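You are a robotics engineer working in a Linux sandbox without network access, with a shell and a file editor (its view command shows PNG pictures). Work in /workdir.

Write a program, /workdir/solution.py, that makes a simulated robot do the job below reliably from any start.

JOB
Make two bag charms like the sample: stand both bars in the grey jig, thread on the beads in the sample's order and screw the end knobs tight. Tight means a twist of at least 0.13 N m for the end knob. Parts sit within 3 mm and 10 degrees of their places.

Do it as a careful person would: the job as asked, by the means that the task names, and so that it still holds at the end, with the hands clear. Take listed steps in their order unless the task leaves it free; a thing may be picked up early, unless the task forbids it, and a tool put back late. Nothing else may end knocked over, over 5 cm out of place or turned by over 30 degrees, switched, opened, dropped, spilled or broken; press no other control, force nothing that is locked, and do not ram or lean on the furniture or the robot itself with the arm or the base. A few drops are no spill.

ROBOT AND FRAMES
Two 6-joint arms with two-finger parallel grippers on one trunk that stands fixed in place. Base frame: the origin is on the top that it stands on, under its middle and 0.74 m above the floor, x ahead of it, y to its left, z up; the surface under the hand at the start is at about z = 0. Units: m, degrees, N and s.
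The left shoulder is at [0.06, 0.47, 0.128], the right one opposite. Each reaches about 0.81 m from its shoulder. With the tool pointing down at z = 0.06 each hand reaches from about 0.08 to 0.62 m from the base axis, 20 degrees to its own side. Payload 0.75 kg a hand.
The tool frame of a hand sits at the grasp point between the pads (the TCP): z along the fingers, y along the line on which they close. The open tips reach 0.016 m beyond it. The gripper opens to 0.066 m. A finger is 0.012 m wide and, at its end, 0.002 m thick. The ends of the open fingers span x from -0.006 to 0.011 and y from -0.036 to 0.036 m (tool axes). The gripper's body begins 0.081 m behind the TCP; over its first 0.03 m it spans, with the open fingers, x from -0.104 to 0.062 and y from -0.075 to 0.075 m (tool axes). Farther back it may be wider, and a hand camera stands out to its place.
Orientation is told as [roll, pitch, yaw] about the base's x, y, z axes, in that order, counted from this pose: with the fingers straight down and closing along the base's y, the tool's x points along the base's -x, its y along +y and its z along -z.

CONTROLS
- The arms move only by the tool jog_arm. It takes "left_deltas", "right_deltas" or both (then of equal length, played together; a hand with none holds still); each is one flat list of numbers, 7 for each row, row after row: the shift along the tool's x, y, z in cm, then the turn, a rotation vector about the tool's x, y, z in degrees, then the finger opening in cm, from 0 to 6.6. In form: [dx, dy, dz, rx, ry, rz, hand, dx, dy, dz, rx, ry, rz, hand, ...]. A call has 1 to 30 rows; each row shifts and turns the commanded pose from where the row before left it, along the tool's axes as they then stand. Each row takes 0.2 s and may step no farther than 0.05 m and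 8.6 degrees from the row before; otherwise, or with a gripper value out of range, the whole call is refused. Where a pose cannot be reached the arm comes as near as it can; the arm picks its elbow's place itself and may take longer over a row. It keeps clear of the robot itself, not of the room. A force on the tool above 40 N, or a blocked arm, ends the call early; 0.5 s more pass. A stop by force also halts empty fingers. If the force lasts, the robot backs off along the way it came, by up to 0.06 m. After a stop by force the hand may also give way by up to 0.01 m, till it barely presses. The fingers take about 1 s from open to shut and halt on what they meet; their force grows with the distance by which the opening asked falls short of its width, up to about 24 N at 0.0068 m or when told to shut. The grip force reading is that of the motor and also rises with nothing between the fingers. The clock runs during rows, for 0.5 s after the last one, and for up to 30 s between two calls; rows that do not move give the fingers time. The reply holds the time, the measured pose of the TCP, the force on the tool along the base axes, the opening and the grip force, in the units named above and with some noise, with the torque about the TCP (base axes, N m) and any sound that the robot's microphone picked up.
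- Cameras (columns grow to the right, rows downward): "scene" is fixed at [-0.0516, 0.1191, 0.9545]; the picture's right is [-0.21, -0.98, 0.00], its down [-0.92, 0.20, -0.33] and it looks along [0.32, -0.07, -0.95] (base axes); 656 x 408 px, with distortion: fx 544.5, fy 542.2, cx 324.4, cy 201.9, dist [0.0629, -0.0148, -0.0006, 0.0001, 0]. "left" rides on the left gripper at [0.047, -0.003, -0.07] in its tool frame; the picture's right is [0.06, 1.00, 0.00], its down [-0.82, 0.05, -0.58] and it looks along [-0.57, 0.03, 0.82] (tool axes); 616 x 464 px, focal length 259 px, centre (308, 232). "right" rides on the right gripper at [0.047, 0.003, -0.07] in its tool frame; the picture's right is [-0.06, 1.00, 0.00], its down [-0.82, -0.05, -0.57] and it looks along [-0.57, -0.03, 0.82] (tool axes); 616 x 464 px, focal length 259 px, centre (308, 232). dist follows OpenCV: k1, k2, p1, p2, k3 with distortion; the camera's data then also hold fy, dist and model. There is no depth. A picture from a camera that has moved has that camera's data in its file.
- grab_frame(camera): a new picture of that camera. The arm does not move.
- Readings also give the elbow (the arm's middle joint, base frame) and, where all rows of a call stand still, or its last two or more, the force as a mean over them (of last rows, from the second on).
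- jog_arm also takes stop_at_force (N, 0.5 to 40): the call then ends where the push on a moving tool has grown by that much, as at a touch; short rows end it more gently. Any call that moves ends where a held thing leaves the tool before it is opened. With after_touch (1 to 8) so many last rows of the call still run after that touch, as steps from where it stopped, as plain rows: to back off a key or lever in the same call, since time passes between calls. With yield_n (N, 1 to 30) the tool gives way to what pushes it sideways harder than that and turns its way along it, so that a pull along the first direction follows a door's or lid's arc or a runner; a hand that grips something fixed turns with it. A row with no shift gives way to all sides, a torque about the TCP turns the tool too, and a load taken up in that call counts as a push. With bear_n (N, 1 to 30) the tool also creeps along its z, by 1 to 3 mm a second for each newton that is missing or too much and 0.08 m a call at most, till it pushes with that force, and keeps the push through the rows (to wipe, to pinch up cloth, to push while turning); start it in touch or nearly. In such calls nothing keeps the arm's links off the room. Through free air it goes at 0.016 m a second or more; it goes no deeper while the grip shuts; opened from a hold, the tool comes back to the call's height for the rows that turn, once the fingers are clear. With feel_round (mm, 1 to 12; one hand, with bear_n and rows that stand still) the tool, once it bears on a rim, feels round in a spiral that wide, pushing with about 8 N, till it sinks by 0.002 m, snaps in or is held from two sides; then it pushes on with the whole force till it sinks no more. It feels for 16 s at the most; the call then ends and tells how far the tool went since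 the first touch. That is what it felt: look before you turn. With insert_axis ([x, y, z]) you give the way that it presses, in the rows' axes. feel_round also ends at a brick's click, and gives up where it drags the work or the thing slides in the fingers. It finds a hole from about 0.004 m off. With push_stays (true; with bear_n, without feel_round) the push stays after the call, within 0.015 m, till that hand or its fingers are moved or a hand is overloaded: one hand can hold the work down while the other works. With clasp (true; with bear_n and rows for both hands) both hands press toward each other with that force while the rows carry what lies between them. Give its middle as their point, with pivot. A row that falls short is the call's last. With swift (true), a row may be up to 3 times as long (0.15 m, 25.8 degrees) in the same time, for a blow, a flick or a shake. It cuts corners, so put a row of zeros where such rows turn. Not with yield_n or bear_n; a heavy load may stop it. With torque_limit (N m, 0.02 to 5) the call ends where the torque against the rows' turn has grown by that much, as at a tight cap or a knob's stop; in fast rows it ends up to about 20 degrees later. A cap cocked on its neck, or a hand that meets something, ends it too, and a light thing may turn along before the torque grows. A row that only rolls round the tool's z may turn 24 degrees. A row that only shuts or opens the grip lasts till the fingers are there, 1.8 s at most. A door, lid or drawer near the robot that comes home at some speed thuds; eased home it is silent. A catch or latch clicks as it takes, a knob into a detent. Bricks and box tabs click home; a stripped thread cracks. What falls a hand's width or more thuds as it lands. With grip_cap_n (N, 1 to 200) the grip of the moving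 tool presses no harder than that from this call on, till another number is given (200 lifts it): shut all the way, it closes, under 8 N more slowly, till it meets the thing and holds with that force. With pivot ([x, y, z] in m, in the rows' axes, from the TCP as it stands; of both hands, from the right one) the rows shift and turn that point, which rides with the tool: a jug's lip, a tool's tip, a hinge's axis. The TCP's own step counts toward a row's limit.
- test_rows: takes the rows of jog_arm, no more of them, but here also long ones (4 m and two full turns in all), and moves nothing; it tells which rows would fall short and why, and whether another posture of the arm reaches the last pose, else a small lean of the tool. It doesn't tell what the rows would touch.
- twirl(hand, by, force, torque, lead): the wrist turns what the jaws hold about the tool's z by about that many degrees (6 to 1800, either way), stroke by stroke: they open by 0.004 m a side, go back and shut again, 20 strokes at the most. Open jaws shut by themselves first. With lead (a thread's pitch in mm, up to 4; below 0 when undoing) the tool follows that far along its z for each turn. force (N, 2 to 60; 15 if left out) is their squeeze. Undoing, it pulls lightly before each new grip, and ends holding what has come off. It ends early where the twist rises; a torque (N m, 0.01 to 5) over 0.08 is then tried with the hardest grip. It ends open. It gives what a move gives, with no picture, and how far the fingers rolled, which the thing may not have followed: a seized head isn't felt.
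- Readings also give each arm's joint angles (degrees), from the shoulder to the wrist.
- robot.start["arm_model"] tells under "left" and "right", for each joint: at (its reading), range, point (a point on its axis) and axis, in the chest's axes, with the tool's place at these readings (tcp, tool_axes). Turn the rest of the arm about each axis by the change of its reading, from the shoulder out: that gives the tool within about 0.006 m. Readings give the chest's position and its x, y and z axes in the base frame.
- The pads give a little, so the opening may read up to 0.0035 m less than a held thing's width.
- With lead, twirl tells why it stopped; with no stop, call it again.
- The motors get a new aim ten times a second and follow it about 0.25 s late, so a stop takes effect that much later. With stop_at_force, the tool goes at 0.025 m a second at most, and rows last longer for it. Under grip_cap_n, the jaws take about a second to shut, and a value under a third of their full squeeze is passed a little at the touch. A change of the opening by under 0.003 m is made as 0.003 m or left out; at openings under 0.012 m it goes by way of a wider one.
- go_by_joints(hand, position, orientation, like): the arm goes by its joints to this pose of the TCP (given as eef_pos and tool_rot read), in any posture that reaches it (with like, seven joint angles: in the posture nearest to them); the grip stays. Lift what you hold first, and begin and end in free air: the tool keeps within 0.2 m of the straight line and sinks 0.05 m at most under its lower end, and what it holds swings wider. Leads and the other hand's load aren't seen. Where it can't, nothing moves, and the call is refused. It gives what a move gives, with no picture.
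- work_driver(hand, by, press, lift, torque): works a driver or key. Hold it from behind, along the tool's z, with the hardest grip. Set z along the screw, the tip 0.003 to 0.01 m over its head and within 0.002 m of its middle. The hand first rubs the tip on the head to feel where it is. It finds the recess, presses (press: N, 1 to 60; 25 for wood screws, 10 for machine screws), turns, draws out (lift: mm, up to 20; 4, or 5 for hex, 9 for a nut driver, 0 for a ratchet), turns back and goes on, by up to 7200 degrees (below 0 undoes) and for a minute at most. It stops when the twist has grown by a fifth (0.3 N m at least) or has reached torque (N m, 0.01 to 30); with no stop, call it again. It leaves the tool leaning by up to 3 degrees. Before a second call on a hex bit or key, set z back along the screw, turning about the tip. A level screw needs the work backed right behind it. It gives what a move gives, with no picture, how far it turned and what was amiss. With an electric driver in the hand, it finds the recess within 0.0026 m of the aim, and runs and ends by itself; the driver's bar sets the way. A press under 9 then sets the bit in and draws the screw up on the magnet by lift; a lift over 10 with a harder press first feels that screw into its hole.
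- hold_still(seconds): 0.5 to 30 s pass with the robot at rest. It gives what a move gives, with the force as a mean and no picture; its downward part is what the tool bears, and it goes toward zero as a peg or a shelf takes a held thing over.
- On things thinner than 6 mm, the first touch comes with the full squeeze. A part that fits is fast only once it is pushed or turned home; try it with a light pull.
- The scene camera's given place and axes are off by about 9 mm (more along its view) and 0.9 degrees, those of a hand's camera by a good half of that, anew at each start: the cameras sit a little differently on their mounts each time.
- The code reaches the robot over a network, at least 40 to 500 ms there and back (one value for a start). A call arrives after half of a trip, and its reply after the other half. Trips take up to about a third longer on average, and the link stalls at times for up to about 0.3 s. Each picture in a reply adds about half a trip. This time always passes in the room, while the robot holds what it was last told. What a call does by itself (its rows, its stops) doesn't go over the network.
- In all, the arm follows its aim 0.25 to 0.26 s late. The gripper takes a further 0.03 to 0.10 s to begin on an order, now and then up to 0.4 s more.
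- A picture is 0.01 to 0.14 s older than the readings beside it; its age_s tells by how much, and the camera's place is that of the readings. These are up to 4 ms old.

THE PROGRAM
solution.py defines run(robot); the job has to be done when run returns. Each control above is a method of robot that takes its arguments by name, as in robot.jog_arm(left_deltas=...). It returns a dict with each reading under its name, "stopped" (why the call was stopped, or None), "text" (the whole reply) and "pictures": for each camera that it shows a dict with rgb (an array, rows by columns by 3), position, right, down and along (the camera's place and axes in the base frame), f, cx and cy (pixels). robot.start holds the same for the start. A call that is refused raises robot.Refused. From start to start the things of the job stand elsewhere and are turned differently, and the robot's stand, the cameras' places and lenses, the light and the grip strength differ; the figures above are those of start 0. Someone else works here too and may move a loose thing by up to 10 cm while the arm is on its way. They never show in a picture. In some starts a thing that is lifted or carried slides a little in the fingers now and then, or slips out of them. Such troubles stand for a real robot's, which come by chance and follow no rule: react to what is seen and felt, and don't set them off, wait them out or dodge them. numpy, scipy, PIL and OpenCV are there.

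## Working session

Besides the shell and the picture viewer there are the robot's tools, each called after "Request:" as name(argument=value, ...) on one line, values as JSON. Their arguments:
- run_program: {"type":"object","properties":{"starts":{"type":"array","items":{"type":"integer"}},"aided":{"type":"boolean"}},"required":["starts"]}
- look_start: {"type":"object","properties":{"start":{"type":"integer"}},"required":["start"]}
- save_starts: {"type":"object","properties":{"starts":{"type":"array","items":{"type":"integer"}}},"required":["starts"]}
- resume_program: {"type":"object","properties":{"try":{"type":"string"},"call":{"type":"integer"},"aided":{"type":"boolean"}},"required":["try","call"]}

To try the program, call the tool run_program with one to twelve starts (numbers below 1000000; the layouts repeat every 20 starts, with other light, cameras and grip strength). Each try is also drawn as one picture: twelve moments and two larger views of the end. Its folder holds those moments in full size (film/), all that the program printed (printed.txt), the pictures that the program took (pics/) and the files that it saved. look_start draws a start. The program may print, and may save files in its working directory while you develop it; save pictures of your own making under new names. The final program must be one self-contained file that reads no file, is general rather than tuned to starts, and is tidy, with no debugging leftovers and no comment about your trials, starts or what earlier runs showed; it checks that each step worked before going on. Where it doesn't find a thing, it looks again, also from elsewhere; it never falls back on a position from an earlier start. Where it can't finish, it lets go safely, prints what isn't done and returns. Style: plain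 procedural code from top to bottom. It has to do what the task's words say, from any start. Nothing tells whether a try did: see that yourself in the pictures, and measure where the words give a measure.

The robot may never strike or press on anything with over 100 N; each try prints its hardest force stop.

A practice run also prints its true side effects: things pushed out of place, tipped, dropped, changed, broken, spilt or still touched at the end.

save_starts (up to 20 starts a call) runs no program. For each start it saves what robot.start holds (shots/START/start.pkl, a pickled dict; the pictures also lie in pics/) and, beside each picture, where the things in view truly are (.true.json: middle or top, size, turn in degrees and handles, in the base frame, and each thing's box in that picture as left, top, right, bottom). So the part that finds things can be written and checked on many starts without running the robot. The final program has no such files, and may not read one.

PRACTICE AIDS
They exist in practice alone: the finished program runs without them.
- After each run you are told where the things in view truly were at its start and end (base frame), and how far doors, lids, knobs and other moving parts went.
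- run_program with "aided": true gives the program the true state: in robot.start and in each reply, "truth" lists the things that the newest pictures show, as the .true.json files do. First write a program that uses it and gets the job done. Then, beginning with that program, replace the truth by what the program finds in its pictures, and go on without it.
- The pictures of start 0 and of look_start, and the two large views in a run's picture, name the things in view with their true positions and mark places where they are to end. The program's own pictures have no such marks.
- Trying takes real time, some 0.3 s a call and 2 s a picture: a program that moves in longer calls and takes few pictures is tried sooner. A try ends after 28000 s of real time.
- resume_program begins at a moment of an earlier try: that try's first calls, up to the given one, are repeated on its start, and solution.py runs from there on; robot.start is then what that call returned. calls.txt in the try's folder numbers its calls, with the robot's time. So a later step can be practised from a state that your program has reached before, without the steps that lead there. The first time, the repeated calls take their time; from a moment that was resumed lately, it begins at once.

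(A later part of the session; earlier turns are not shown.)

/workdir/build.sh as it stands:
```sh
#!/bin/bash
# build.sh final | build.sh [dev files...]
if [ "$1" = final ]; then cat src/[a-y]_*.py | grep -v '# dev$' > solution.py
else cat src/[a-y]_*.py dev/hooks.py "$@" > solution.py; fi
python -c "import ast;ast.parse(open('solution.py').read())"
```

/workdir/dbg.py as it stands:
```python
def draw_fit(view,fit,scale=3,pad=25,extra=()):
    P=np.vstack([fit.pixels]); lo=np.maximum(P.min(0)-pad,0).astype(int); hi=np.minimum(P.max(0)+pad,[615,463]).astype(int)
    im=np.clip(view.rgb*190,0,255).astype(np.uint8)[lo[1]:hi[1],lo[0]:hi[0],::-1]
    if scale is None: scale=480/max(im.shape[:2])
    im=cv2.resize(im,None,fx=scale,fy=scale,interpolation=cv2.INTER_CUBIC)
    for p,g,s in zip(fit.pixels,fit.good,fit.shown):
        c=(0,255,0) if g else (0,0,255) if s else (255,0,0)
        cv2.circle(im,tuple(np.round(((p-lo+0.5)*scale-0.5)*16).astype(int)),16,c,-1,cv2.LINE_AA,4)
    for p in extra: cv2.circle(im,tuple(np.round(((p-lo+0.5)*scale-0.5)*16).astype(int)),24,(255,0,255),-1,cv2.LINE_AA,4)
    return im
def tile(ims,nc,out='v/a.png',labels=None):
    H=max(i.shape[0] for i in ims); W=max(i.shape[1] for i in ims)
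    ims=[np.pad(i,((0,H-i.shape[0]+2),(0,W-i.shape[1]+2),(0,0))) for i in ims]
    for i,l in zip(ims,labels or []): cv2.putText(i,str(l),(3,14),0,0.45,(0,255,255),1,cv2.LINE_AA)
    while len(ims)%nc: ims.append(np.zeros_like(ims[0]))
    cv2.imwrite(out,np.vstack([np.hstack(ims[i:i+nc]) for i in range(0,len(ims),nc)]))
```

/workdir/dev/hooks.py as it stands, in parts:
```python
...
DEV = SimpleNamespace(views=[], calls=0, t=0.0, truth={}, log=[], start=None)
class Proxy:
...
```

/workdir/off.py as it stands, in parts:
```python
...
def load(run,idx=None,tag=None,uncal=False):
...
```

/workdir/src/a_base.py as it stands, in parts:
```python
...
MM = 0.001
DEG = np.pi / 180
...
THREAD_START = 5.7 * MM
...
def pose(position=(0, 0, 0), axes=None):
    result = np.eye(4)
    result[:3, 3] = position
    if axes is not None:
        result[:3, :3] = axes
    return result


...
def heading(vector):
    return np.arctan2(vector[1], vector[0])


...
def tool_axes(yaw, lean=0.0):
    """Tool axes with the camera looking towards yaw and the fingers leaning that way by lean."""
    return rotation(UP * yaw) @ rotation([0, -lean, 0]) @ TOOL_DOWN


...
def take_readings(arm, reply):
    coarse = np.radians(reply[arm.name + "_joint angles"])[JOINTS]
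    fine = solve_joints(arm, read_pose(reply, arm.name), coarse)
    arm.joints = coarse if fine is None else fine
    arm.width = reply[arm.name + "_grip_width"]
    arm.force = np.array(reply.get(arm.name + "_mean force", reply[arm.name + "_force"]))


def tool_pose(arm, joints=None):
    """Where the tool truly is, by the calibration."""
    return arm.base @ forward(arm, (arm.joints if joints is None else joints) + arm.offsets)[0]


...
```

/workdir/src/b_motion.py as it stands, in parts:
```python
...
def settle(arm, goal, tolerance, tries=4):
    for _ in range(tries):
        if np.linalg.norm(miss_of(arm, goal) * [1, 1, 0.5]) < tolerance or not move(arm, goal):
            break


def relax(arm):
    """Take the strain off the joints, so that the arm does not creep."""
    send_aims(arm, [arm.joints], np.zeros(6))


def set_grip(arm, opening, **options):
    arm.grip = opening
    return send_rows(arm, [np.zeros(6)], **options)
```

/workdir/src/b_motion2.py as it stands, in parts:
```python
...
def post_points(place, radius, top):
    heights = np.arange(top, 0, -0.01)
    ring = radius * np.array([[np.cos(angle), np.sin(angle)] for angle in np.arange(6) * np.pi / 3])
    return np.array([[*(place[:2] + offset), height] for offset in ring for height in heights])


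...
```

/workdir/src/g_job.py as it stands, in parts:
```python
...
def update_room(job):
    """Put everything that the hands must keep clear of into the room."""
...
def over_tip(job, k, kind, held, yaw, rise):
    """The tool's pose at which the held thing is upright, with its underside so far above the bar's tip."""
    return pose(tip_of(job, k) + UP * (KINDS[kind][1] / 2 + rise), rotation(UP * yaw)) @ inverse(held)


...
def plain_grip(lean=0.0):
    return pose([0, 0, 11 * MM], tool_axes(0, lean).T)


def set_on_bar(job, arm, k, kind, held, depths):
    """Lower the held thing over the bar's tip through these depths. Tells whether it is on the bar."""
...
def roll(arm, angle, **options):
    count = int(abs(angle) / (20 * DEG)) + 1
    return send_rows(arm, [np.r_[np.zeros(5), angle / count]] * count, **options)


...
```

Request:
resume_program(try="021_start3", call=200, aided=true)

```text
start 3: the program ran to its end; ended at 293 s after 78 calls; force stops 0; side effects: none; picture: runs/022_start3/film.png
truly, at the start (base frame, m): beading jig middle [0.248, -0.03, 0.012], turned -56.0 degrees; charm bar middle [0.226, -0.153, 0.055], turned -96.0 degrees; teal bead middle [0.279, 0.228, 0.011], turned 88.0 degrees; white bead middle [0.277, 0.142, 0.009], turned 88.0 degrees; pink bead middle [0.187, 0.23, 0.012], turned 88.0 degrees; yellow bead middle [0.185, 0.144, 0.009], turned 88.0 degrees; blue bead middle [0.186, 0.187, 0.011], turned 88.0 degrees; charm bar middle [0.221, -0.203, 0.055], turned -96.0 degrees; teal bead middle [0.234, 0.272, 0.011], turned 88.0 degrees; white bead middle [0.232, 0.186, 0.009], turned 88.0 degrees; pink bead middle [0.231, 0.143, 0.012], turned 88.0 degrees; yellow bead middle [0.188, 0.273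, 0.009], turned 88.0 degrees; blue bead middle [0.278, 0.185, 0.011], turned 88.0 degrees; end knob middle [0.368, -0.206, 0.008], turned 91.0 degrees; end knob middle [0.255, -0.311, 0.008], turned -125.0 degrees; sample charm middle [0.477, -0.057, 0.075], turned -87.0 degrees
truly, at the end (base frame, m): beading jig middle [0.248, -0.03, 0.012], turned -56.0 degrees; charm bar middle [0.178, -0.039, 0.018], turned -49.0 degrees; teal bead middle [0.279, 0.228, 0.011], turned 88.0 degrees; white bead middle [0.277, 0.142, 0.009], turned 88.0 degrees; pink bead middle [0.187, 0.23, 0.012], turned 88.0 degrees; yellow bead middle [0.185, 0.144, 0.009], turned 88.0 degrees; blue bead middle [0.186, 0.187, 0.011], turned 88.0 degrees; charm bar middle [0.22, -0.206, 0.055], turned -96.0 degrees; teal bead middle [0.234, 0.272, 0.011], turned 88.0 degrees; white bead middle [0.232, 0.186, 0.009], turned 88.0 degrees; pink bead middle [0.231, 0.143, 0.012], turned 88.0 degrees; yellow bead middle [0.188, 0.273, 0.009], turned 88.0 degrees; blue bead middle [0.278, 0.185, 0.011], turned 88.0 degrees; end knob middle [0.143, -0.069, 0.008], turned -101.0 degrees; end knob middle [0.255, -0.311, 0.008], turned -125.0 degrees; purple bead middle [0.28, 0.271, 0.011], turned 88.0 degrees
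[0.2281, 0.0026, 0.0914]
0 lag -0.4 Tz -0.01 w 0.0073  z57 y-58 z104 y-163 
40 lag 0.1 Tz 0.06 w 0.007  z57 y-59 z104 y158 
80 lag 0.2 Tz 0.02 w 0.007  z57 y-59 z104 y118 
100 lag 0.5 Tz 0.01 w 0.007  z57 y-59 z104 y98 
110 lag 0.3 Tz 0.04 w 0.007  z57 y-59 z104 y88 
120 lag 0.4 Tz 0.06 w 0.007  z57 y-59 z104 y78 
130 lag 0.4 Tz 0.03 w 0.0062  z57 y-54 z104 y75 
140 lag 0.6 Tz 0.07 w 0.0062  z57 y-56 z104 y65 
150 lag 0.5 Tz 0.05 w 0.0062  z57 y-59 z104 y55 
160 lag 0.6 Tz 0.06 w 0.0062  z57 y-59 z104 y45 
170 lag 0.9 Tz 0.12 w 0.0062  z57 y-60 z104 y36 
180 lag 0.7 Tz 0.09 w 0.0059  z57 y-59 z104 y30 
190 lag 1.0 Tz 0.16 w 0.0054  z57 y-61 z104 y25 
200 lag 1.2 Tz 0.17 w 0.0054  z57 y-61 z104 y17 
210 lag 1.5 Tz 0.16 w 0.0051  z57 y-61 z104 y17 
220 lag 1.1 Tz 0.20 w 0.0049  z57 y-60 z104 y18 
230 lag 1.8 Tz 0.29 w 0.0046  z57 y-61 z104 y18 
240 lag 1.5 Tz 0.22 w 0.0041  z57 y-60 z104 y18 
250 lag 1.6 Tz 0.25 w 0.0041  z58 y-60 z105 y18 
260 lag 1.9 Tz 0.30 w 0.0035  z58 y-61 z105 y17 
270 lag 1.5 Tz 0.20 w 0.0035  z58 y-60 z105 y18 
50 lag 1.2 Tz 0.17 w 0.0027  z59 y-60 z106 y19 
90 lag 0.9 Tz 0.11 w 0.0027  z59 y-60 z106 y19 
130 lag 1.3 Tz 0.17 w 0.0027  z59 y-60 z106 y19 
170 lag 0.9 Tz 0.15 w 0.0027  z59 y-60 z106 y19 
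210 lag 0.9 Tz 0.10 w 0.0027  z60 y-60 z107 y19 
250 lag 0.7 Tz 0.09 w 0.0027  z60 y-60 z107 y19 
50 lag 1.1 Tz 0.17 w 0.0027  z59 y-60 z106 y18 
90 lag 0.7 Tz 0.09 w 0.0027  z59 y-60 z106 y19 
130 lag 0.7 Tz 0.14 w 0.0027  z59 y-60 z106 y19 
170 lag 0.9 Tz 0.11 w 0.0027  z59 y-60 z106 y19 
210 lag 0.9 Tz 0.10 w 0.0027  z59 y-59 z106 y19 
250 lag 0.7 Tz 0.06 w 0.0027  z59 y-60 z106 y19 
250 lag 0.7 Tz -0.03 w 0.0405   heard: thud
250 lag 0.7 Tz -0.02 w 0.0405
```

```bash
cd /workdir; cat > dev/e4.py <<'E'

def run(robot):
    def odd(r): return ' '.join(l for l in r['text'].split('\n') if l.startswith('heard'))
    cmd = [0.0]
    def show(r):
        g = robot.grab_frame(camera='right'); T = g.get('truth') or []
        s = [t['yaw'] for t in T if ('knob' in t['name'] and t['centre'][2] > 0.05)][0]
        return 'y%d:%.1f/%.2f%s%s ' % (s, cmd[0] - r['right_joint angles'][6] + r0, r['right_torque'][2], odd(r), odd(g))
    def rows(deg, n, w, **kw):
        cmd[0] += deg * n
        return robot.jog_arm(right_deltas=[0, 0, 0, 0, 0, deg, w] * n, **kw)
    r = robot.jog_arm(right_deltas=[0, 0, 0.8, 0, 0, 0, 2.6])
    while r['right_eef_pos'][2] > 0.1165: r = robot.jog_arm(right_deltas=[0, 0, 0.1, 0, 0, 0, 2.6])
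    r0 = r['right_joint angles'][6]
    rows(0, 1, 0)
    print('fwd', ''.join(show(rows(5, 4, 0)) for k in range(12)))
    print('back', ''.join(show(rows(-5, 4, 0)) for k in range(12)))
    print('fwd', ''.join(show(rows(5, 4, 0)) for k in range(12)))
    rows(0, 1, 2.6)
E
./build.sh dev/e4.py
```

```text
(no output)
```

Request:
resume_program(try="015_start3", call=508, aided=true)

```text
start 3: the program ran to its end; ended at 612 s after 78 calls; force stops 0; side effects: none; picture: runs/023_start3/film.png
truly, at the start (base frame, m): beading jig middle [0.248, -0.03, 0.012], turned -56.0 degrees; charm bar middle [0.226, -0.153, 0.055], turned -96.0 degrees; teal bead middle [0.279, 0.228, 0.011], turned 88.0 degrees; white bead middle [0.277, 0.142, 0.009], turned 88.0 degrees; pink bead middle [0.187, 0.23, 0.012], turned 88.0 degrees; yellow bead middle [0.185, 0.144, 0.009], turned 88.0 degrees; blue bead middle [0.186, 0.187, 0.011], turned 88.0 degrees; charm bar middle [0.221, -0.203, 0.055], turned -96.0 degrees; teal bead middle [0.234, 0.272, 0.011], turned 88.0 degrees; white bead middle [0.232, 0.186, 0.009], turned 88.0 degrees; pink bead middle [0.231, 0.143, 0.012], turned 88.0 degrees; yellow bead middle [0.188, 0.273, 0.009], turned 88.0 degrees; blue bead middle [0.278, 0.185, 0.011], turned 88.0 degrees; end knob middle [0.368, -0.206, 0.008], turned 91.0 degrees; end knob middle [0.255, -0.311, 0.008], turned -125.0 degrees; sample charm middle [0.477, -0.057, 0.075], turned -87.0 degrees
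truly, at the end (base frame, m): beading jig middle [0.248, -0.03, 0.012], turned -56.0 degrees; charm bar middle [0.228, -0.001, 0.057], turned -56.0 degrees; teal bead middle [0.267, -0.058, 0.04], turned 106.0 degrees; white bead middle [0.267, -0.059, 0.052], turned 76.0 degrees; pink bead middle [0.228, -0.001, 0.065], turned 106.0 degrees; yellow bead middle [0.267, -0.058, 0.078], turned 72.0 degrees; blue bead middle [0.229, -0.001, 0.089], turned 83.0 degrees; charm bar middle [0.267, -0.059, 0.057], turned -58.0 degrees; teal bead middle [0.229, -0.001, 0.04], turned 115.0 degrees; white bead middle [0.228, -0.001, 0.052], turned 84.0 degrees; pink bead middle [0.267, -0.058, 0.065], turned 49.0 degrees; yellow bead middle [0.229, -0.001, 0.078], turned 75.0 degrees; blue bead middle [0.267, -0.058, 0.089], turned 36.0 degrees; end knob middle [0.267, -0.059, 0.104], turned -15.0 degrees; end knob middle [0.255, -0.311, 0.008], turned -125.0 degrees; bar holder middle [0.222, -0.179, 0.011], turned -96.0 degrees
fwd y167:0.6/0.06 y147:0.9/0.02 y127:0.8/0.07 y108:1.1/0.09 y93:0.9/0.10 y84:1.6/0.18 y73:1.1/0.09 y56:0.6/0.03 y44:0.8/0.05 y24:0.8/0.05 y5:0.9/0.07 y-15:0.7/0.02 
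back y4:-0.3/-0.06 y24:-0.4/-0.10 y44:-0.4/-0.11 y64:-0.4/-0.10 y84:-0.4/-0.05 y103:-0.5/-0.11 y124:-0.2/-0.07 y143:-0.5/-0.03 y163:-0.4/-0.05 y-177:-0.5/-0.06 y-156:-0.4/-0.05 y-137:-0.4/-0.08 
fwd y-156:0.2/0.04 y-176:0.4/0.04 y165:0.8/0.07 y144:0.4/0.03 y124:0.4/0.04 y104:0.4/0.04 y84:0.7/0.01 y64:0.8/0.05 y44:0.4/-0.01 y25:0.8/0.08 y5:0.8/0.08 y-15:0.5/0.03
```

```bash
cd /workdir; cat > dev/e4.py <<'E'

def run(robot):
    def odd(r): return ' '.join(l for l in r['text'].split('\n') if l.startswith('heard'))
    cmd = [0.0]
    def show(r):
        g = robot.grab_frame(camera='right'); T = g.get('truth') or []
        s = [t['yaw'] for t in T if ('knob' in t['name'] and t['centre'][2] > 0.05 and np.linalg.norm(np.array(t['centre']) - r['right_eef_pos']) < 0.04)][0]
        return 'y%d:%.1f/%.2f%s%s%s ' % (s, cmd[0] - r['right_joint angles'][6] + r0, r['right_torque'][2], odd(r), odd(g), 'LOST' if r['stopped'] else '')
    def rows(deg, n, w, **kw):
        cmd[0] += deg * n
        return robot.jog_arm(right_deltas=[0, 0, 0, 0, 0, deg, w] * n, **kw)
    r = rows(0, 1, 2.6); r0 = r['right_joint angles'][6]; print(r['right_eef_pos'])
    if r['right_eef_pos'][2] > 0.119:
        r = robot.jog_arm(right_deltas=[0, 0, 0.8, 0, 0, 0, 2.6])
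    for s in range(4):
        rows(0, 1, 0)
        print('fwd', ''.join(show(rows(5, 4, 0)) for k in range(10)))
        rows(0, 1, 2.6); r = rows(-20, 10, 2.6); print(r['right_eef_pos'])
E
./build.sh dev/e4.py
```

```text
(no output)
```

Request:
resume_program(try="021_start3", call=200, aided=true)

```text
start 3: the program ran to its end; ended at 313 s after 93 calls; force stops 0; side effects: none; picture: runs/024_start3/film.png
truly, at the start (base frame, m): beading jig middle [0.248, -0.03, 0.012], turned -56.0 degrees; charm bar middle [0.226, -0.153, 0.055], turned -96.0 degrees; teal bead middle [0.279, 0.228, 0.011], turned 88.0 degrees; white bead middle [0.277, 0.142, 0.009], turned 88.0 degrees; pink bead middle [0.187, 0.23, 0.012], turned 88.0 degrees; yellow bead middle [0.185, 0.144, 0.009], turned 88.0 degrees; blue bead middle [0.186, 0.187, 0.011], turned 88.0 degrees; charm bar middle [0.221, -0.203, 0.055], turned -96.0 degrees; teal bead middle [0.234, 0.272, 0.011], turned 88.0 degrees; white bead middle [0.232, 0.186, 0.009], turned 88.0 degrees; pink bead middle [0.231, 0.143, 0.012], turned 88.0 degrees; yellow bead middle [0.188, 0.273, 0.009], turned 88.0 degrees; blue bead middle [0.278, 0.185, 0.011], turned 88.0 degrees; end knob middle [0.368, -0.206, 0.008], turned 91.0 degrees; end knob middle [0.255, -0.311, 0.008], turned -125.0 degrees; sample charm middle [0.477, -0.057, 0.075], turned -87.0 degrees
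truly, at the end (base frame, m): beading jig middle [0.248, -0.03, 0.012], turned -56.0 degrees; charm bar middle [0.229, -0.001, 0.057], turned -58.0 degrees; teal bead middle [0.279, 0.228, 0.011], turned 88.0 degrees; white bead middle [0.277, 0.142, 0.009], turned 88.0 degrees; pink bead middle [0.187, 0.23, 0.012], turned 88.0 degrees; yellow bead middle [0.185, 0.144, 0.009], turned 88.0 degrees; blue bead middle [0.186, 0.187, 0.011], turned 88.0 degrees; charm bar middle [0.22, -0.206, 0.055], turned -96.0 degrees; teal bead middle [0.234, 0.272, 0.011], turned 88.0 degrees; white bead middle [0.232, 0.186, 0.009], turned 88.0 degrees; pink bead middle [0.231, 0.143, 0.012], turned 88.0 degrees; yellow bead middle [0.188, 0.273, 0.009], turned 88.0 degrees; blue bead middle [0.278, 0.185, 0.011], turned 88.0 degrees; end knob middle [0.229, -0.001, 0.104], turned 20.0 degrees; end knob middle [0.255, -0.311, 0.008], turned -125.0 degrees; bar holder middle [0.223, -0.181, 0.011], turned -96.0 degrees
[0.2283, 0.0018, 0.1172]
fwd y177:0.2/0.04 y157:0.4/0.03 y137:0.2/0.00 y117:0.1/0.01 y97:0.1/0.01 y77:0.1/0.03 y57:0.1/0.05 y37:0.5/0.05 y25:1.2/0.14 y18:0.6/0.10 
[0.2286, 0.0008, 0.1161]
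fwd y18:0.7/0.14 y18:0.7/0.12 y18:1.0/0.17 y18:0.8/0.11 y18:1.0/0.12 y18:0.5/0.09 y18:0.9/0.15 y19:0.7/0.03 y18:0.8/0.13 y19:0.3/0.10 
[0.2287, 0.0011, 0.1153]
fwd y18:0.9/0.13 y18:0.9/0.14 y18:1.0/0.13 y18:0.8/0.08 y18:1.2/0.16 y18:0.8/0.11 y18:0.8/0.15 y18:0.7/0.15 y20:0.6/0.09 y23:0.0/0.00LOST 
[0.225, 0.0023, 0.1156]
fwd y18:0.8/0.12 y18:0.8/0.12 y18:1.4/0.21 y19:1.1/0.11 y18:1.1/0.20 y18:0.9/0.10 y18:1.2/0.13 y19:0.7/0.06 y19:0.7/0.10 y19:0.7/0.04 
[0.2241, 0.0027, 0.1154]
```

Request:
resume_program(try="015_start0", call=587, aided=true)

```text
start 0: the program ran to its end; ended at 820 s after 93 calls; force stops 0; side effects: none; picture: runs/025_start0/film.png
truly, at the start (base frame, m): beading jig middle [0.217, -0.044, 0.012], turned 161.0 degrees; charm bar middle [0.18, -0.156, 0.055], turned -86.0 degrees; teal bead middle [0.38, 0.209, 0.011], turned 89.0 degrees; white bead middle [0.379, 0.123, 0.009], turned 89.0 degrees; pink bead middle [0.288, 0.21, 0.012], turned 89.0 degrees; yellow bead middle [0.287, 0.124, 0.009], turned 89.0 degrees; blue bead middle [0.288, 0.167, 0.011], turned 89.0 degrees; charm bar middle [0.184, -0.206, 0.055], turned -86.0 degrees; teal bead middle [0.335, 0.253, 0.011], turned 89.0 degrees; white bead middle [0.334, 0.167, 0.009], turned 89.0 degrees; pink bead middle [0.333, 0.124, 0.012], turned 89.0 degrees; yellow bead middle [0.289, 0.253, 0.009], turned 89.0 degrees; blue bead middle [0.38, 0.166, 0.011], turned 89.0 degrees; end knob middle [0.334, -0.214, 0.008], turned 105.0 degrees; end knob middle [0.401, -0.242, 0.008], turned 149.0 degrees; red bead middle [0.334, 0.21, 0.012], turned 89.0 degrees
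truly, at the end (base frame, m): beading jig middle [0.217, -0.044, 0.012], turned 161.0 degrees; charm bar middle [0.25, -0.056, 0.057], turned 158.0 degrees; teal bead middle [0.251, -0.056, 0.04], turned 80.0 degrees; white bead middle [0.255, -0.075, 0.032], turned -6.0 degrees; pink bead middle [0.184, -0.033, 0.065], turned 56.0 degrees; yellow bead middle [0.25, -0.055, 0.068], turned 64.0 degrees; blue bead middle [0.184, -0.033, 0.089], turned 58.0 degrees; charm bar middle [0.184, -0.033, 0.057], turned 161.0 degrees; teal bead middle [0.184, -0.033, 0.04], turned 96.0 degrees; white bead middle [0.183, -0.033, 0.052], turned 35.0 degrees; pink bead middle [0.25, -0.056, 0.055], turned 109.0 degrees; yellow bead middle [0.183, -0.033, 0.078], turned 51.0 degrees; blue bead middle [0.251, -0.056, 0.08], turned 47.0 degrees; end knob middle [0.25, -0.056, 0.104], turned 65.0 degrees; bar holder middle [0.179, -0.183, 0.011], turned -86.0 degrees; sample charm middle [0.431, -0.127, 0.075], turned -122.0 degrees
[0.2507, -0.0564, 0.1163]
fwd y122:0.1/0.06 y102:0.0/0.05 y82:0.5/0.11 y72:1.0/0.15 y66:0.9/0.17 y66:0.9/0.15 y65:1.2/0.18 y63:1.0/0.16 y67:0.2/-0.04LOST y68:0.1/-0.01 
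[0.2485, -0.0542, 0.1154]
fwd y63:0.9/0.08 y63:1.2/0.15 y63:1.3/0.16 y63:1.1/0.15 y63:1.4/0.16 y63:1.1/0.14 y63:1.5/0.16 y63:1.2/0.15 y63:1.4/0.16 y63:1.0/0.11 
[0.2493, -0.0542, 0.1155]
fwd y63:1.1/0.13 y63:1.4/0.14 y63:1.3/0.16 y63:1.4/0.15 y63:1.3/0.11 y63:1.2/0.15 y63:1.2/0.13 y63:0.9/0.13 y63:1.4/0.16 y63:0.7/0.06 
[0.2499, -0.0552, 0.1153]
fwd y63:1.1/0.12 y63:1.1/0.18 y63:1.1/0.15 y63:0.9/0.14 y63:1.4/0.16 y63:1.3/0.12 y63:1.5/0.18 y63:1.4/0.14 y63:1.3/0.18 y63:1.1/0.11 
[0.2492, -0.0553, 0.1155]
```

Request:
resume_program(try="015_start0", call=734, aided=true)

```text
start 0: the program crashed; ended at 966 s after 43 calls; force stops 0; side effects: bc knob1 is still touched; picture: runs/026_start0/film.png
truly, at the start (base frame, m): beading jig middle [0.217, -0.044, 0.012], turned 161.0 degrees; charm bar middle [0.18, -0.156, 0.055], turned -86.0 degrees; teal bead middle [0.38, 0.209, 0.011], turned 89.0 degrees; white bead middle [0.379, 0.123, 0.009], turned 89.0 degrees; pink bead middle [0.288, 0.21, 0.012], turned 89.0 degrees; yellow bead middle [0.287, 0.124, 0.009], turned 89.0 degrees; blue bead middle [0.288, 0.167, 0.011], turned 89.0 degrees; charm bar middle [0.184, -0.206, 0.055], turned -86.0 degrees; teal bead middle [0.335, 0.253, 0.011], turned 89.0 degrees; white bead middle [0.334, 0.167, 0.009], turned 89.0 degrees; pink bead middle [0.333, 0.124, 0.012], turned 89.0 degrees; yellow bead middle [0.289, 0.253, 0.009], turned 89.0 degrees; blue bead middle [0.38, 0.166, 0.011], turned 89.0 degrees; end knob middle [0.334, -0.214, 0.008], turned 105.0 degrees; end knob middle [0.401, -0.242, 0.008], turned 149.0 degrees; red bead middle [0.334, 0.21, 0.012], turned 89.0 degrees
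truly, at the end (base frame, m): beading jig middle [0.217, -0.044, 0.012], turned 161.0 degrees; pink bead middle [0.188, -0.032, 0.065], turned 46.0 degrees; charm bar middle [0.188, -0.032, 0.057], turned 161.0 degrees; teal bead middle [0.185, -0.032, 0.041], turned 92.0 degrees; white bead middle [0.186, -0.032, 0.052], turned 28.0 degrees; yellow bead middle [0.189, -0.031, 0.078], turned 40.0 degrees; bar holder middle [0.179, -0.183, 0.011], turned -86.0 degrees; sample charm middle [0.431, -0.127, 0.075], turned -122.0 degrees; bead tray middle [0.334, 0.188, 0.006], turned -91.0 degrees; red bead middle [0.334, 0.21, 0.012], turned 89.0 degrees; address label middle [0.343, 0.625, 0.075], turned -90.0 degrees; purple bead middle [0.381, 0.252, 0.011], turned 89.0 degrees; label feeder middle [0.386, 0.625, 0.038], turned -90.0 degrees; rack peg middle [0.297, -0.365, 0.039], turned 90.0 degrees; rack peg middle [0.333, -0.365, 0.039], turned 90.0 degrees; peg holder middle [0.315, -0.365, 0.011], turned -90.0 degrees
[0.1855, -0.0332, 0.1184]
fwd y4:0.3/0.02 y-16:0.3/0.03 y-36:0.6/0.02 y-56:0.5/0.04 y-75:1.0/0.12 y-88:1.0/0.19 y-90:1.1/0.12 y-92:1.0/0.15 y-92:0.7/0.10 y-92:0.4/0.02 
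[0.1854, -0.033, 0.1187]
Traceback (most recent call last):
  File "solution.py", line 1538, in run
    print('fwd', ''.join(show(rows(5, 4, 0)) for k in range(10)))
                 ~~~~~~~^^^^^^^^^^^^^^^^^^^^^^^^^^^^^^^^^^^^^^^^
  File "solution.py", line 1538, in <genexpr>
    print('fwd', ''.join(show(rows(5, 4, 0)) for k in range(10)))
                         ~~~~^^^^^^^^^^^^^^^
  File "solution.py", line 1528, in show
    s = [t['yaw'] for t in T if ('knob' in t['name'] and t['centre'][2] > 0.05 and np.linalg.norm(np.array(t['centre']) - r['right_eef_pos']) < 0.04)][0]
        ~~~~~~~~~~~~~~~~~~~~~~~~~~~~~~~~~~~~~~~~~~~~~~~~~~~~~~~~~~~~~~~~~~~~~~~~~~~~~~~~~~~~~~~~~~~~~~~~~~~~~~~~~~~~~~~~~~~~~~~~~~~~~~~~~~~~~~~~~~~~~~^^^
IndexError: list index out of range
```

```bash
cd /workdir; python - <<'E'
from off import *
for run,ks in (('015_start0',[133,135,137,145]),('015_start3',[119]),('021_start3',[28])):
    V=load(run,ks)
    for k,v in V.items():
        print(run,k,'roll %.0f'%(v.joints[5]/DEG),[(t['name'],t['centre'],t['yaw'],t['tilt']) for t in v.truth if ('knob' in t['name'] and t['centre'][2]>0.05) or t['name']=='charm bar'])
for run,ks in (('015_start0',[138,146]),('015_start3',[120])):
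    V=load(run,ks)
    for k,v in V.items():
        print(run,k,'roll %.0f'%(v.joints[5]/DEG),[(t['name'],t['centre'],t['yaw'],t['tilt'],t['size']) for t in v.truth if ('knob' in t['name'] and t['centre'][2]>0.05)])
E
```

```text
015_start0 133 roll 1 [('charm bar', [0.251, -0.054, 0.057], 161.0, 3), ('charm bar', [0.184, -0.033, 0.057], 161.0, 0), ('end knob', [0.25, -0.053, 0.113], 68.0, 1)]
015_start0 135 roll 0 [('charm bar', [0.251, -0.055, 0.057], 161.0, 2), ('charm bar', [0.184, -0.033, 0.057], 161.0, 0), ('end knob', [0.25, -0.055, 0.113], 68.0, 1)]
015_start0 137 roll 1 [('charm bar', [0.25, -0.056, 0.057], 161.0, 1), ('charm bar', [0.184, -0.033, 0.057], 161.0, 0), ('end knob', [0.249, -0.057, 0.108], 68.0, 1)]
015_start0 145 roll 0 [('charm bar', [0.25, -0.056, 0.057], 161.0, 0), ('charm bar', [0.184, -0.033, 0.057], 161.0, 1), ('end knob', [0.25, -0.056, 0.104], 67.0, 0), ('end knob', [0.183, -0.035, 0.11], -51.0, 1)]
015_start3 119 roll 1 [('charm bar', [0.228, -0.001, 0.057], -56.0, 0), ('charm bar', [0.267, -0.059, 0.057], -56.0, 0), ('end knob', [0.267, -0.059, 0.108], 113.0, 0)]
021_start3 28 roll 1 [('charm bar', [0.228, -0.001, 0.057], -56.0, 0), ('charm bar', [0.22, -0.206, 0.055], -96.0, 0), ('end knob', [0.228, -0.001, 0.112], 121.0, 0)]
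015_start0 138 roll -99 [('end knob', [0.25, -0.056, 0.108], -31.0, 0, [0.015, 0.015, 0.016])]
015_start0 146 roll -100 [('end knob', [0.25, -0.056, 0.104], 67.0, 0, [0.015, 0.015, 0.016]), ('end knob', [0.184, -0.032, 0.108], -148.0, 0, [0.015, 0.015, 0.016])]
015_start3 120 roll -99 [('end knob', [0.267, -0.059, 0.108], 16.0, 0, [0.015, 0.015, 0.016])]
```

```bash
cd /workdir; grep -n "v11[67]\]" runs/015_start3/printed.txt | cut -c1-150; cat >> dev/hooks.py <<'E'
def restore(robot, run, index):
    with open('/workdir/runs/' + run + '/views.pk', 'rb') as f: R = [pickle.load(f) for _ in range(index + 1)]
    job = SimpleNamespace(room={}, **R[-1]['job'])
    if not hasattr(job, 'fixed'): job.fixed = post_points(np.zeros(3), 0.03, 0.5)
    for name in ('left', 'right'):
        state = [r['arm'] for r in R if r['arm']['name'] == name]
        arm = SimpleNamespace(robot=robot, room=job.room, **state[-1]) if state else None
        if arm: take_readings(arm, robot.start)
        setattr(job, name, arm)
    DEV.job = job; update_room(job)
    return job
E
cat > dev/e5.py <<'E'

def odd(r): return ' '.join(l for l in r['text'].split('\n') if l.startswith('heard'))
def knob_truth(arm, full=False):
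    T = arm.robot.grab_frame(camera='right').get('truth') or []
    return ' '.join(('z%d y%d t%s' % (round(t['centre'][2] * 1000), t['yaw'], t['tilt']) if full else 'y%d' % t['yaw']) for t in T if 'knob' in t['name'] and t['centre'][2] > 0.05)
def run(robot):
    robot = Proxy(robot)
    job = restore(robot, '015_start3', 117)
    arm = job.right; k = K
    held = pose(np.array([-0.05, 0, 11.59]) * MM, tool_axes(0).T)
    set_on_bar(job, arm, k, "knob", held, np.array([-1, 2, 5, 8.5]) * MM)
    print('START', knob_truth(arm, True))
    total = 100 * DEG - arm.joints[5]
    roll(arm, total)
    for stroke in range(13):
        relax(arm)
        set_grip(arm, 26 * MM)
        roll(arm, -100 * DEG - arm.joints[5])
        depth = THREAD_START + min(stroke * 0.4, 4) * MM + 2 * MM
        def goal():
            return over_tip(job, k, "knob", plain_grip(), heading(tool_pose(arm)[:3, 1]) - np.pi / 2, -depth)
        settle(arm, goal(), 0.8 * MM)
        set_grip(arm, 0)
        line = 'S%d c%d %s: ' % (stroke, DEV.calls, knob_truth(arm, True))
        start = arm.joints[5]
        n = 10 if stroke > 9 else 1
        for part in range(n):
            reply = roll(arm, 200 * DEG / n)
            line += '%s:%.1f/%.2f%s ' % (knob_truth(arm) if n > 1 else '', (start - arm.joints[5]) / DEG + 200 / n * (part + 1), reply['right_torque'][2], odd(reply))
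            if reply['stopped']: break
        print(line)
    set_grip(arm, 30 * MM)
K = 1
E
./build.sh dev/e5.py; python - <<'E'
import pickle
with open('/workdir/runs/015_start3/views.pk','rb') as f:
    R=[pickle.load(f) for _ in range(118)]
print(R[-1]['call'],R[-1]['tag'])
E
```

```text
247:[380 400s v116]    knob fit 0.93 c1.00 s0.75 [ 0.02  0.52 -0.71] true [368, -206, 8] tilt 0
248:[383 403s v117]   held 0.75 c1.00 s0.78 w 14.0 [-0.05  0.   11.59] [ 0.12  0.97  0.54 -2.8 ] true-tool [ 5. -4. -9.] tilt 0
249:[383 403s v117]   chose cost 0.00 room 15 {'yaw': 64, 'lean': 0}
383 make_charms/screw_knob/fetch/pick_up
```

Request:
resume_program(try="015_start3", call=383, aided=true)

```text
start 3: the program ran to its end; ended at 565 s after 165 calls; force stops 0; side effects: none; picture: runs/027_start3/film.png
truly, at the start (base frame, m): beading jig middle [0.248, -0.03, 0.012], turned -56.0 degrees; charm bar middle [0.226, -0.153, 0.055], turned -96.0 degrees; teal bead middle [0.279, 0.228, 0.011], turned 88.0 degrees; white bead middle [0.277, 0.142, 0.009], turned 88.0 degrees; pink bead middle [0.187, 0.23, 0.012], turned 88.0 degrees; yellow bead middle [0.185, 0.144, 0.009], turned 88.0 degrees; blue bead middle [0.186, 0.187, 0.011], turned 88.0 degrees; charm bar middle [0.221, -0.203, 0.055], turned -96.0 degrees; teal bead middle [0.234, 0.272, 0.011], turned 88.0 degrees; white bead middle [0.232, 0.186, 0.009], turned 88.0 degrees; pink bead middle [0.231, 0.143, 0.012], turned 88.0 degrees; yellow bead middle [0.188, 0.273, 0.009], turned 88.0 degrees; blue bead middle [0.278, 0.185, 0.011], turned 88.0 degrees; end knob middle [0.368, -0.206, 0.008], turned 91.0 degrees; end knob middle [0.255, -0.311, 0.008], turned -125.0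 degrees; sample charm middle [0.477, -0.057, 0.075], turned -87.0 degrees
truly, at the end (base frame, m): beading jig middle [0.248, -0.03, 0.012], turned -56.0 degrees; charm bar middle [0.228, -0.001, 0.057], turned -56.0 degrees; teal bead middle [0.267, -0.058, 0.04], turned 113.0 degrees; white bead middle [0.267, -0.059, 0.052], turned 87.0 degrees; pink bead middle [0.228, -0.001, 0.065], turned 98.0 degrees; yellow bead middle [0.267, -0.058, 0.078], turned 90.0 degrees; blue bead middle [0.229, -0.001, 0.089], turned 70.0 degrees; charm bar middle [0.268, -0.059, 0.057], turned -56.0 degrees; teal bead middle [0.229, -0.001, 0.04], turned 111.0 degrees; white bead middle [0.229, -0.001, 0.052], turned 77.0 degrees; pink bead middle [0.267, -0.058, 0.065], turned 64.0 degrees; yellow bead middle [0.229, -0.001, 0.078], turned 65.0 degrees; blue bead middle [0.267, -0.059, 0.089], turned 55.0 degrees; end knob middle [0.228, -0.001, 0.104], turned 79.0 degrees; end knob middle [0.255, -0.311, 0.008], turned -125.0 degrees; bar holder middle [0.222, -0.179, 0.011], turned -96.0 degrees
[0 0s v-1]   chose cost 0.00 room 22 {'yaw': 71, 'lean': 0}
[2 406s v0]   jig 0.75 n76 [ 0.6   0.96  0.37  0.02  0.04 -0.17]
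[2 406s v0]   held 0.78 c0.90 s0.80 w 14.0 [-0.05  0.   11.59] [ 0.12  1.01  0.96 -0.66] true-tool [  6.  -3. -10.] tilt 1
[2 406s v0]   bar shows True
[6 409s v0]  over miss out/side/up [-0.56  0.58 -0.6 ] rot [-0.1  0.4  0.1] Fz -6.6 w 14.0
[7 410s v0]  on -1 miss out/side/up [ 0.42 -0.07 -0.34] rot [ 0.3 -0.1  0.1] Fz 2.0 w 14.0
[8 411s v0]  on 2 miss out/side/up [-0.13  0.77 -0.41] rot [-0. -0. -0.] Fz 2.7 w 14.0
[9 412s v0]  on 5 miss out/side/up [-0.06  0.13 -0.01] rot [-0.  -0.1 -0.1] Fz 2.0 w 14.0
[10 412s v0]  on 8 miss out/side/up [-0.09 -0.54  0.49] rot [0.2 0.2 0.3] Fz 2.3 w 14.0
[11 412s v1]   held 0.62 c0.90 s0.77 w 14.0 [-0.05  0.   11.59] [0.03 0.88 1.4  0.2 ] true-tool [  6.  -4. -10.] tilt 0
START z108 y121 t0
S0 c21 z108 y23 t0: :0.9/0.03 
S1 c31 z108 y-176 t1: :0.7/0.03 
S2 c39 z108 y-15 t1: :0.7/0.03 
S3 c47 z107 y145 t1: :0.4/-0.01 
S4 c55 z106 y-54 t1: :0.1/0.04 
S5 c63 z106 y107 t0: :0.6/-0.02 
S6 c70 z106 y-92 t1: :0.6/0.03 
S7 c76 z105 y70 t1: :0.6/0.00 
S8 c83 z105 y-129 t1: :0.4/0.02 
S9 c93 z105 y31 t2: :0.6/0.03 
S10 c100 z104 y-170 t1: y171:0.2/0.05 y151:0.8/0.04 y131:0.8/0.07 y111:0.7/0.07 y94:1.1/0.13 y88:1.6/0.17 y87:1.0/0.09 y86:1.2/0.16 y85:1.1/0.12 y84:1.2/0.14 
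   [call 137 stopped: stopped in row 2 (right hand): the held thing left the tool; the commanded pose is now the measured one]
S11 c129 z104 y86 t1: y83:1.1/0.15 y82:1.0/0.11 y83:0.2/0.02 y86:0.0/0.00 
S12 c143 z104 y86 t1: y81:0.9/0.13 y79:1.1/0.20 y79:0.8/0.12 y78:0.9/0.12 y78:1.0/0.13 y77:1.2/0.15 y76:0.8/0.13 y75:1.2/0.15 y75:1.3/0.13 y79:0.3/0.03
```

```bash
cd /workdir; cat > dev/e4.py <<'E'

def run(robot):
    def rows(deg, n, w, **kw): return robot.jog_arm(right_deltas=[0, 0, 0, 0, 0, deg, w] * n, **kw)
    def near(T, r): return [t for t in T if np.linalg.norm((np.array(t['centre']) - r['right_eef_pos'])[:2]) < 0.015]
    def yaw(r): return [t['yaw'] for t in near(robot.grab_frame(camera='right')['truth'], r) if 'knob' in t['name']]
    def dither(tag):
        D = {}
        for k in range(22):
            r = robot.jog_arm(right_deltas=[0, 0, -0.09 if k < 11 else 0.09, 0, 0, 0, 0])
            T = near(robot.grab_frame(camera='right')['truth'], r)
            bar = [t for t in T if t['name'] == 'charm bar']
            if bar and bar[0]['centre'][2] > 0.0575:
                for t in T: D.setdefault(t['name'], []).append(np.mean([t['centre'][2], *t['foot_top_z']]) - np.mean([bar[0]['centre'][2], *bar[0]['foot_top_z']]))
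        print(tag, yaw(r), ' '.join('%s %.2f(%d)' % (k, np.mean(v) * 1000, len(v)) for k, v in D.items()))
    r = rows(0, 1, 2.6)
    if r['right_eef_pos'][2] > 0.119:
        r = robot.jog_arm(right_deltas=[0, 0, 0.8, 0, 0, 0, 2.6])
        while r['right_eef_pos'][2] > 0.1165: r = robot.jog_arm(right_deltas=[0, 0, 0.1, 0, 0, 0, 2.6])
    rows(0, 1, 0)
    dither('before')
    for k in range(6): r = rows(5, 4, 0)
    dither('120')
    for k in range(6): r = rows(5, 4, 0)
    dither('240')
    rows(0, 1, 2.6); rows(-20, 12, 2.6); rows(0, 1, 0)
    for k in range(10): r = rows(5, 4, 0)
    dither('440')
    rows(0, 1, 2.6)
E
./build.sh dev/e4.py
```

```text
(no output)
```

Request:
resume_program(try="015_start3", call=508, aided=true)

```text
start 3: the program ran to its end; ended at 674 s after 212 calls; force stops 0; side effects: none; picture: runs/028_start3/film.png
truly, at the start (base frame, m): beading jig middle [0.248, -0.03, 0.012], turned -56.0 degrees; charm bar middle [0.226, -0.153, 0.055], turned -96.0 degrees; teal bead middle [0.279, 0.228, 0.011], turned 88.0 degrees; white bead middle [0.277, 0.142, 0.009], turned 88.0 degrees; pink bead middle [0.187, 0.23, 0.012], turned 88.0 degrees; yellow bead middle [0.185, 0.144, 0.009], turned 88.0 degrees; blue bead middle [0.186, 0.187, 0.011], turned 88.0 degrees; charm bar middle [0.221, -0.203, 0.055], turned -96.0 degrees; teal bead middle [0.234, 0.272, 0.011], turned 88.0 degrees; white bead middle [0.232, 0.186, 0.009], turned 88.0 degrees; pink bead middle [0.231, 0.143, 0.012], turned 88.0 degrees; yellow bead middle [0.188, 0.273, 0.009], turned 88.0 degrees; blue bead middle [0.278, 0.185, 0.011], turned 88.0 degrees; end knob middle [0.368, -0.206, 0.008], turned 91.0 degrees; end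 knob middle [0.255, -0.311, 0.008], turned -125.0 degrees; sample charm middle [0.477, -0.057, 0.075], turned -87.0 degrees
truly, at the end (base frame, m): beading jig middle [0.248, -0.03, 0.012], turned -56.0 degrees; charm bar middle [0.228, -0.001, 0.057], turned -56.0 degrees; teal bead middle [0.267, -0.058, 0.04], turned 98.0 degrees; white bead middle [0.267, -0.058, 0.052], turned 53.0 degrees; pink bead middle [0.228, -0.001, 0.065], turned 106.0 degrees; yellow bead middle [0.267, -0.059, 0.078], turned 17.0 degrees; blue bead middle [0.229, -0.001, 0.089], turned 83.0 degrees; charm bar middle [0.267, -0.059, 0.057], turned -58.0 degrees; teal bead middle [0.229, -0.001, 0.04], turned 115.0 degrees; white bead middle [0.228, -0.001, 0.052], turned 84.0 degrees; pink bead middle [0.267, -0.058, 0.065], turned 9.0 degrees; yellow bead middle [0.229, -0.001, 0.078], turned 75.0 degrees; blue bead middle [0.267, -0.059, 0.089], turned -29.0 degrees; end knob middle [0.267, -0.059, 0.104], turned 112.0 degrees; end knob middle [0.255, -0.311, 0.008], turned -125.0 degrees; bar holder middle [0.222, -0.179, 0.011], turned -96.0 degrees
before [-174.0] teal bead -16.78(12) white bead -4.83(12) yellow bead 21.11(12) charm bar 0.00(12) pink bead 8.17(12) blue bead 32.72(12) end knob 47.11(12)
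120 [67.0] teal bead -16.80(18) white bead -4.91(18) yellow bead 20.93(18) charm bar 0.00(18) pink bead 7.98(18) blue bead 32.52(18) end knob 46.91(18)
240 [-52.0] teal bead -16.91(15) white bead -5.00(15) yellow bead 20.76(15) charm bar 0.00(15) pink bead 7.93(15) blue bead 32.18(15) end knob 46.76(15)
440 [112.0] teal bead -16.85(13) white bead -5.18(13) yellow bead 20.38(13) charm bar 0.00(13) pink bead 7.67(13) blue bead 31.79(13) end knob 46.26(13)
```

```bash
cd /workdir; cat > dev/e4.py <<'E'

def run(robot):
    def odd(r): return ' '.join(l for l in r['text'].split('\n') if l.startswith('heard'))
    cmd = [0.0]
    def near(T, r): return [t for t in T if np.linalg.norm((np.array(t['centre']) - r['right_eef_pos'])[:2]) < 0.015]
    def show(r):
        g = robot.grab_frame(camera='right'); T = near(g.get('truth') or [], r)
        s = ','.join('%d' % t['yaw'] for t in T if 'knob' in t['name'] or 'bar' in t['name'])
        return 'y%s:%.1f/%.2f%s%s%s ' % (s, cmd[0] - r['right_joint angles'][6] + r0, r['right_torque'][2], odd(r), odd(g), 'LOST' if r['stopped'] else '')
    def rows(deg, n, w, **kw):
        cmd[0] += deg * n
        return robot.jog_arm(right_deltas=[0, 0, 0, 0, 0, deg, w] * n, **kw)
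    r = rows(0, 1, 2.6); r0 = r['right_joint angles'][6]
    if r['right_eef_pos'][2] > 0.119:
        r = robot.jog_arm(right_deltas=[0, 0, 0.8, 0, 0, 0, 2.6])
        while r['right_eef_pos'][2] > 0.1165: r = robot.jog_arm(right_deltas=[0, 0, 0.1, 0, 0, 0, 2.6])
    r = rows(0, 1, 0); z = r['right_eef_pos'][2]
    while r['right_eef_pos'][2] < z + 0.003: r = robot.jog_arm(right_deltas=[0, 0, -0.1, 0, 0, 0, 0])
    print(odd(r), [(t['name'], t['centre'][2], t['tilt']) for t in near(robot.grab_frame(camera='right')['truth'], r)])
    print('fwd', ''.join(show(rows(5, 2, 0)) for k in range(26)))
    rows(0, 1, 2.6)
E
./build.sh dev/e4.py
```

```text
(no output)
```

Request:
resume_program(try="015_start3", call=508, aided=true)

```text
start 3: the program ran to its end; ended at 596 s after 69 calls; force stops 0; side effects: none; picture: runs/029_start3/film.png
truly, at the start (base frame, m): beading jig middle [0.248, -0.03, 0.012], turned -56.0 degrees; charm bar middle [0.226, -0.153, 0.055], turned -96.0 degrees; teal bead middle [0.279, 0.228, 0.011], turned 88.0 degrees; white bead middle [0.277, 0.142, 0.009], turned 88.0 degrees; pink bead middle [0.187, 0.23, 0.012], turned 88.0 degrees; yellow bead middle [0.185, 0.144, 0.009], turned 88.0 degrees; blue bead middle [0.186, 0.187, 0.011], turned 88.0 degrees; charm bar middle [0.221, -0.203, 0.055], turned -96.0 degrees; teal bead middle [0.234, 0.272, 0.011], turned 88.0 degrees; white bead middle [0.232, 0.186, 0.009], turned 88.0 degrees; pink bead middle [0.231, 0.143, 0.012], turned 88.0 degrees; yellow bead middle [0.188, 0.273, 0.009], turned 88.0 degrees; blue bead middle [0.278, 0.185, 0.011], turned 88.0 degrees; end knob middle [0.368, -0.206, 0.008], turned 91.0 degrees; end knob middle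 [0.255, -0.311, 0.008], turned -125.0 degrees; sample charm middle [0.477, -0.057, 0.075], turned -87.0 degrees
truly, at the end (base frame, m): beading jig middle [0.248, -0.03, 0.012], turned -56.0 degrees; charm bar middle [0.228, -0.001, 0.057], turned -56.0 degrees; teal bead middle [0.267, -0.059, 0.04], turned 102.0 degrees; white bead middle [0.267, -0.059, 0.052], turned 63.0 degrees; pink bead middle [0.228, -0.001, 0.065], turned 106.0 degrees; yellow bead middle [0.268, -0.059, 0.078], turned 45.0 degrees; blue bead middle [0.229, -0.001, 0.089], turned 83.0 degrees; charm bar middle [0.267, -0.059, 0.057], turned -55.0 degrees; teal bead middle [0.229, -0.001, 0.04], turned 115.0 degrees; white bead middle [0.228, -0.001, 0.052], turned 84.0 degrees; pink bead middle [0.268, -0.059, 0.065], turned 29.0 degrees; yellow bead middle [0.229, -0.001, 0.078], turned 75.0 degrees; blue bead middle [0.267, -0.06, 0.089], turned 3.0 degrees; end knob middle [0.267, -0.059, 0.104], turned -69.0 degrees; end knob middle [0.255, -0.311, 0.008], turned -125.0 degrees; bar holder middle [0.222, -0.179, 0.011], turned -96.0 degrees
 [('teal bead', 0.043, 0), ('white bead', 0.055, 0), ('yellow bead', 0.081, 0), ('charm bar', 0.06, 0), ('pink bead', 0.068, 0), ('blue bead', 0.092, 0), ('end knob', 0.107, 0)]
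fwd y-59,176:0.4/0.01 y-59,167:0.8/0.05 y-59,157:0.6/0.03 y-59,147:0.8/0.03 y-59,137:0.7/0.08 y-59,127:0.6/0.08 y-59,117:0.8/0.04 y-59,107:0.7/0.05 y-59,97:0.6/0.07 y-59,87:0.8/0.09 y-59,77:0.5/0.04 y-59,67:0.7/0.07 y-59,57:0.7/0.05 y-59,47:0.9/0.05 y-59,37:0.8/0.05 y-59,27:0.9/0.10 y-59,17:0.6/0.09 y-59,8:1.0/0.09 y-59,-2:1.1/0.08 y-59,-13:0.8/0.07 y-59,-23:1.0/0.09 y-59,-33:0.8/0.02 y-59,-43:0.7/0.04 y-59,-53:0.6/0.02 y-59,-63:0.7/0.02 y-59,-73:0.7/0.04
```

Request:
resume_program(try="021_start3", call=200, aided=true)

```text
start 3: the program ran to its end; ended at 270 s after 64 calls; force stops 0; side effects: none; picture: runs/030_start3/film.png
truly, at the start (base frame, m): beading jig middle [0.248, -0.03, 0.012], turned -56.0 degrees; charm bar middle [0.226, -0.153, 0.055], turned -96.0 degrees; teal bead middle [0.279, 0.228, 0.011], turned 88.0 degrees; white bead middle [0.277, 0.142, 0.009], turned 88.0 degrees; pink bead middle [0.187, 0.23, 0.012], turned 88.0 degrees; yellow bead middle [0.185, 0.144, 0.009], turned 88.0 degrees; blue bead middle [0.186, 0.187, 0.011], turned 88.0 degrees; charm bar middle [0.221, -0.203, 0.055], turned -96.0 degrees; teal bead middle [0.234, 0.272, 0.011], turned 88.0 degrees; white bead middle [0.232, 0.186, 0.009], turned 88.0 degrees; pink bead middle [0.231, 0.143, 0.012], turned 88.0 degrees; yellow bead middle [0.188, 0.273, 0.009], turned 88.0 degrees; blue bead middle [0.278, 0.185, 0.011], turned 88.0 degrees; end knob middle [0.368, -0.206, 0.008], turned 91.0 degrees; end knob middle [0.255, -0.311, 0.008], turned -125.0 degrees; sample charm middle [0.477, -0.057, 0.075], turned -87.0 degrees
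truly, at the end (base frame, m): beading jig middle [0.248, -0.03, 0.012], turned -56.0 degrees; charm bar middle [0.228, -0.002, 0.057], turned -56.0 degrees; teal bead middle [0.279, 0.228, 0.011], turned 88.0 degrees; white bead middle [0.277, 0.142, 0.009], turned 88.0 degrees; pink bead middle [0.187, 0.23, 0.012], turned 88.0 degrees; yellow bead middle [0.185, 0.144, 0.009], turned 88.0 degrees; blue bead middle [0.186, 0.187, 0.011], turned 88.0 degrees; charm bar middle [0.22, -0.206, 0.055], turned -96.0 degrees; teal bead middle [0.234, 0.272, 0.011], turned 88.0 degrees; white bead middle [0.232, 0.186, 0.009], turned 88.0 degrees; pink bead middle [0.231, 0.143, 0.012], turned 88.0 degrees; yellow bead middle [0.188, 0.273, 0.009], turned 88.0 degrees; blue bead middle [0.278, 0.185, 0.011], turned 88.0 degrees; end knob middle [0.228, -0.002, 0.104], turned 22.0 degrees; end knob middle [0.255, -0.311, 0.008], turned -125.0 degrees; bar holder middle [0.223, -0.181, 0.011], turned -96.0 degrees
 [('charm bar', 0.06, 0), ('end knob', 0.107, 0)]
fwd y-59,-173:0.4/0.04 y-59,177:0.3/0.03 y-59,167:0.2/0.02 y-59,157:0.1/0.03 y-59,147:0.2/0.03 y-59,137:0.2/0.03 y-59,127:0.0/0.00 y-59,117:0.3/0.07 y-59,107:0.1/0.04 y-59,97:0.1/0.06 y-59,87:0.1/0.01 y-59,78:0.2/0.03 y-59,68:0.1/0.02 y-59,58:0.2/0.03 y-59,48:0.4/0.02 y-60,38:0.7/0.11 y-60,29:1.0/0.14 y-60,25:1.0/0.19 y-61,19:1.1/0.18 y-60,18:0.8/0.10 y-60,18:0.9/0.12 y-60,18:0.9/0.14 y-60,18:1.2/0.18 y-61,18:1.3/0.16 y-60,18:0.9/0.14 y-59,19:0.7/0.09
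```

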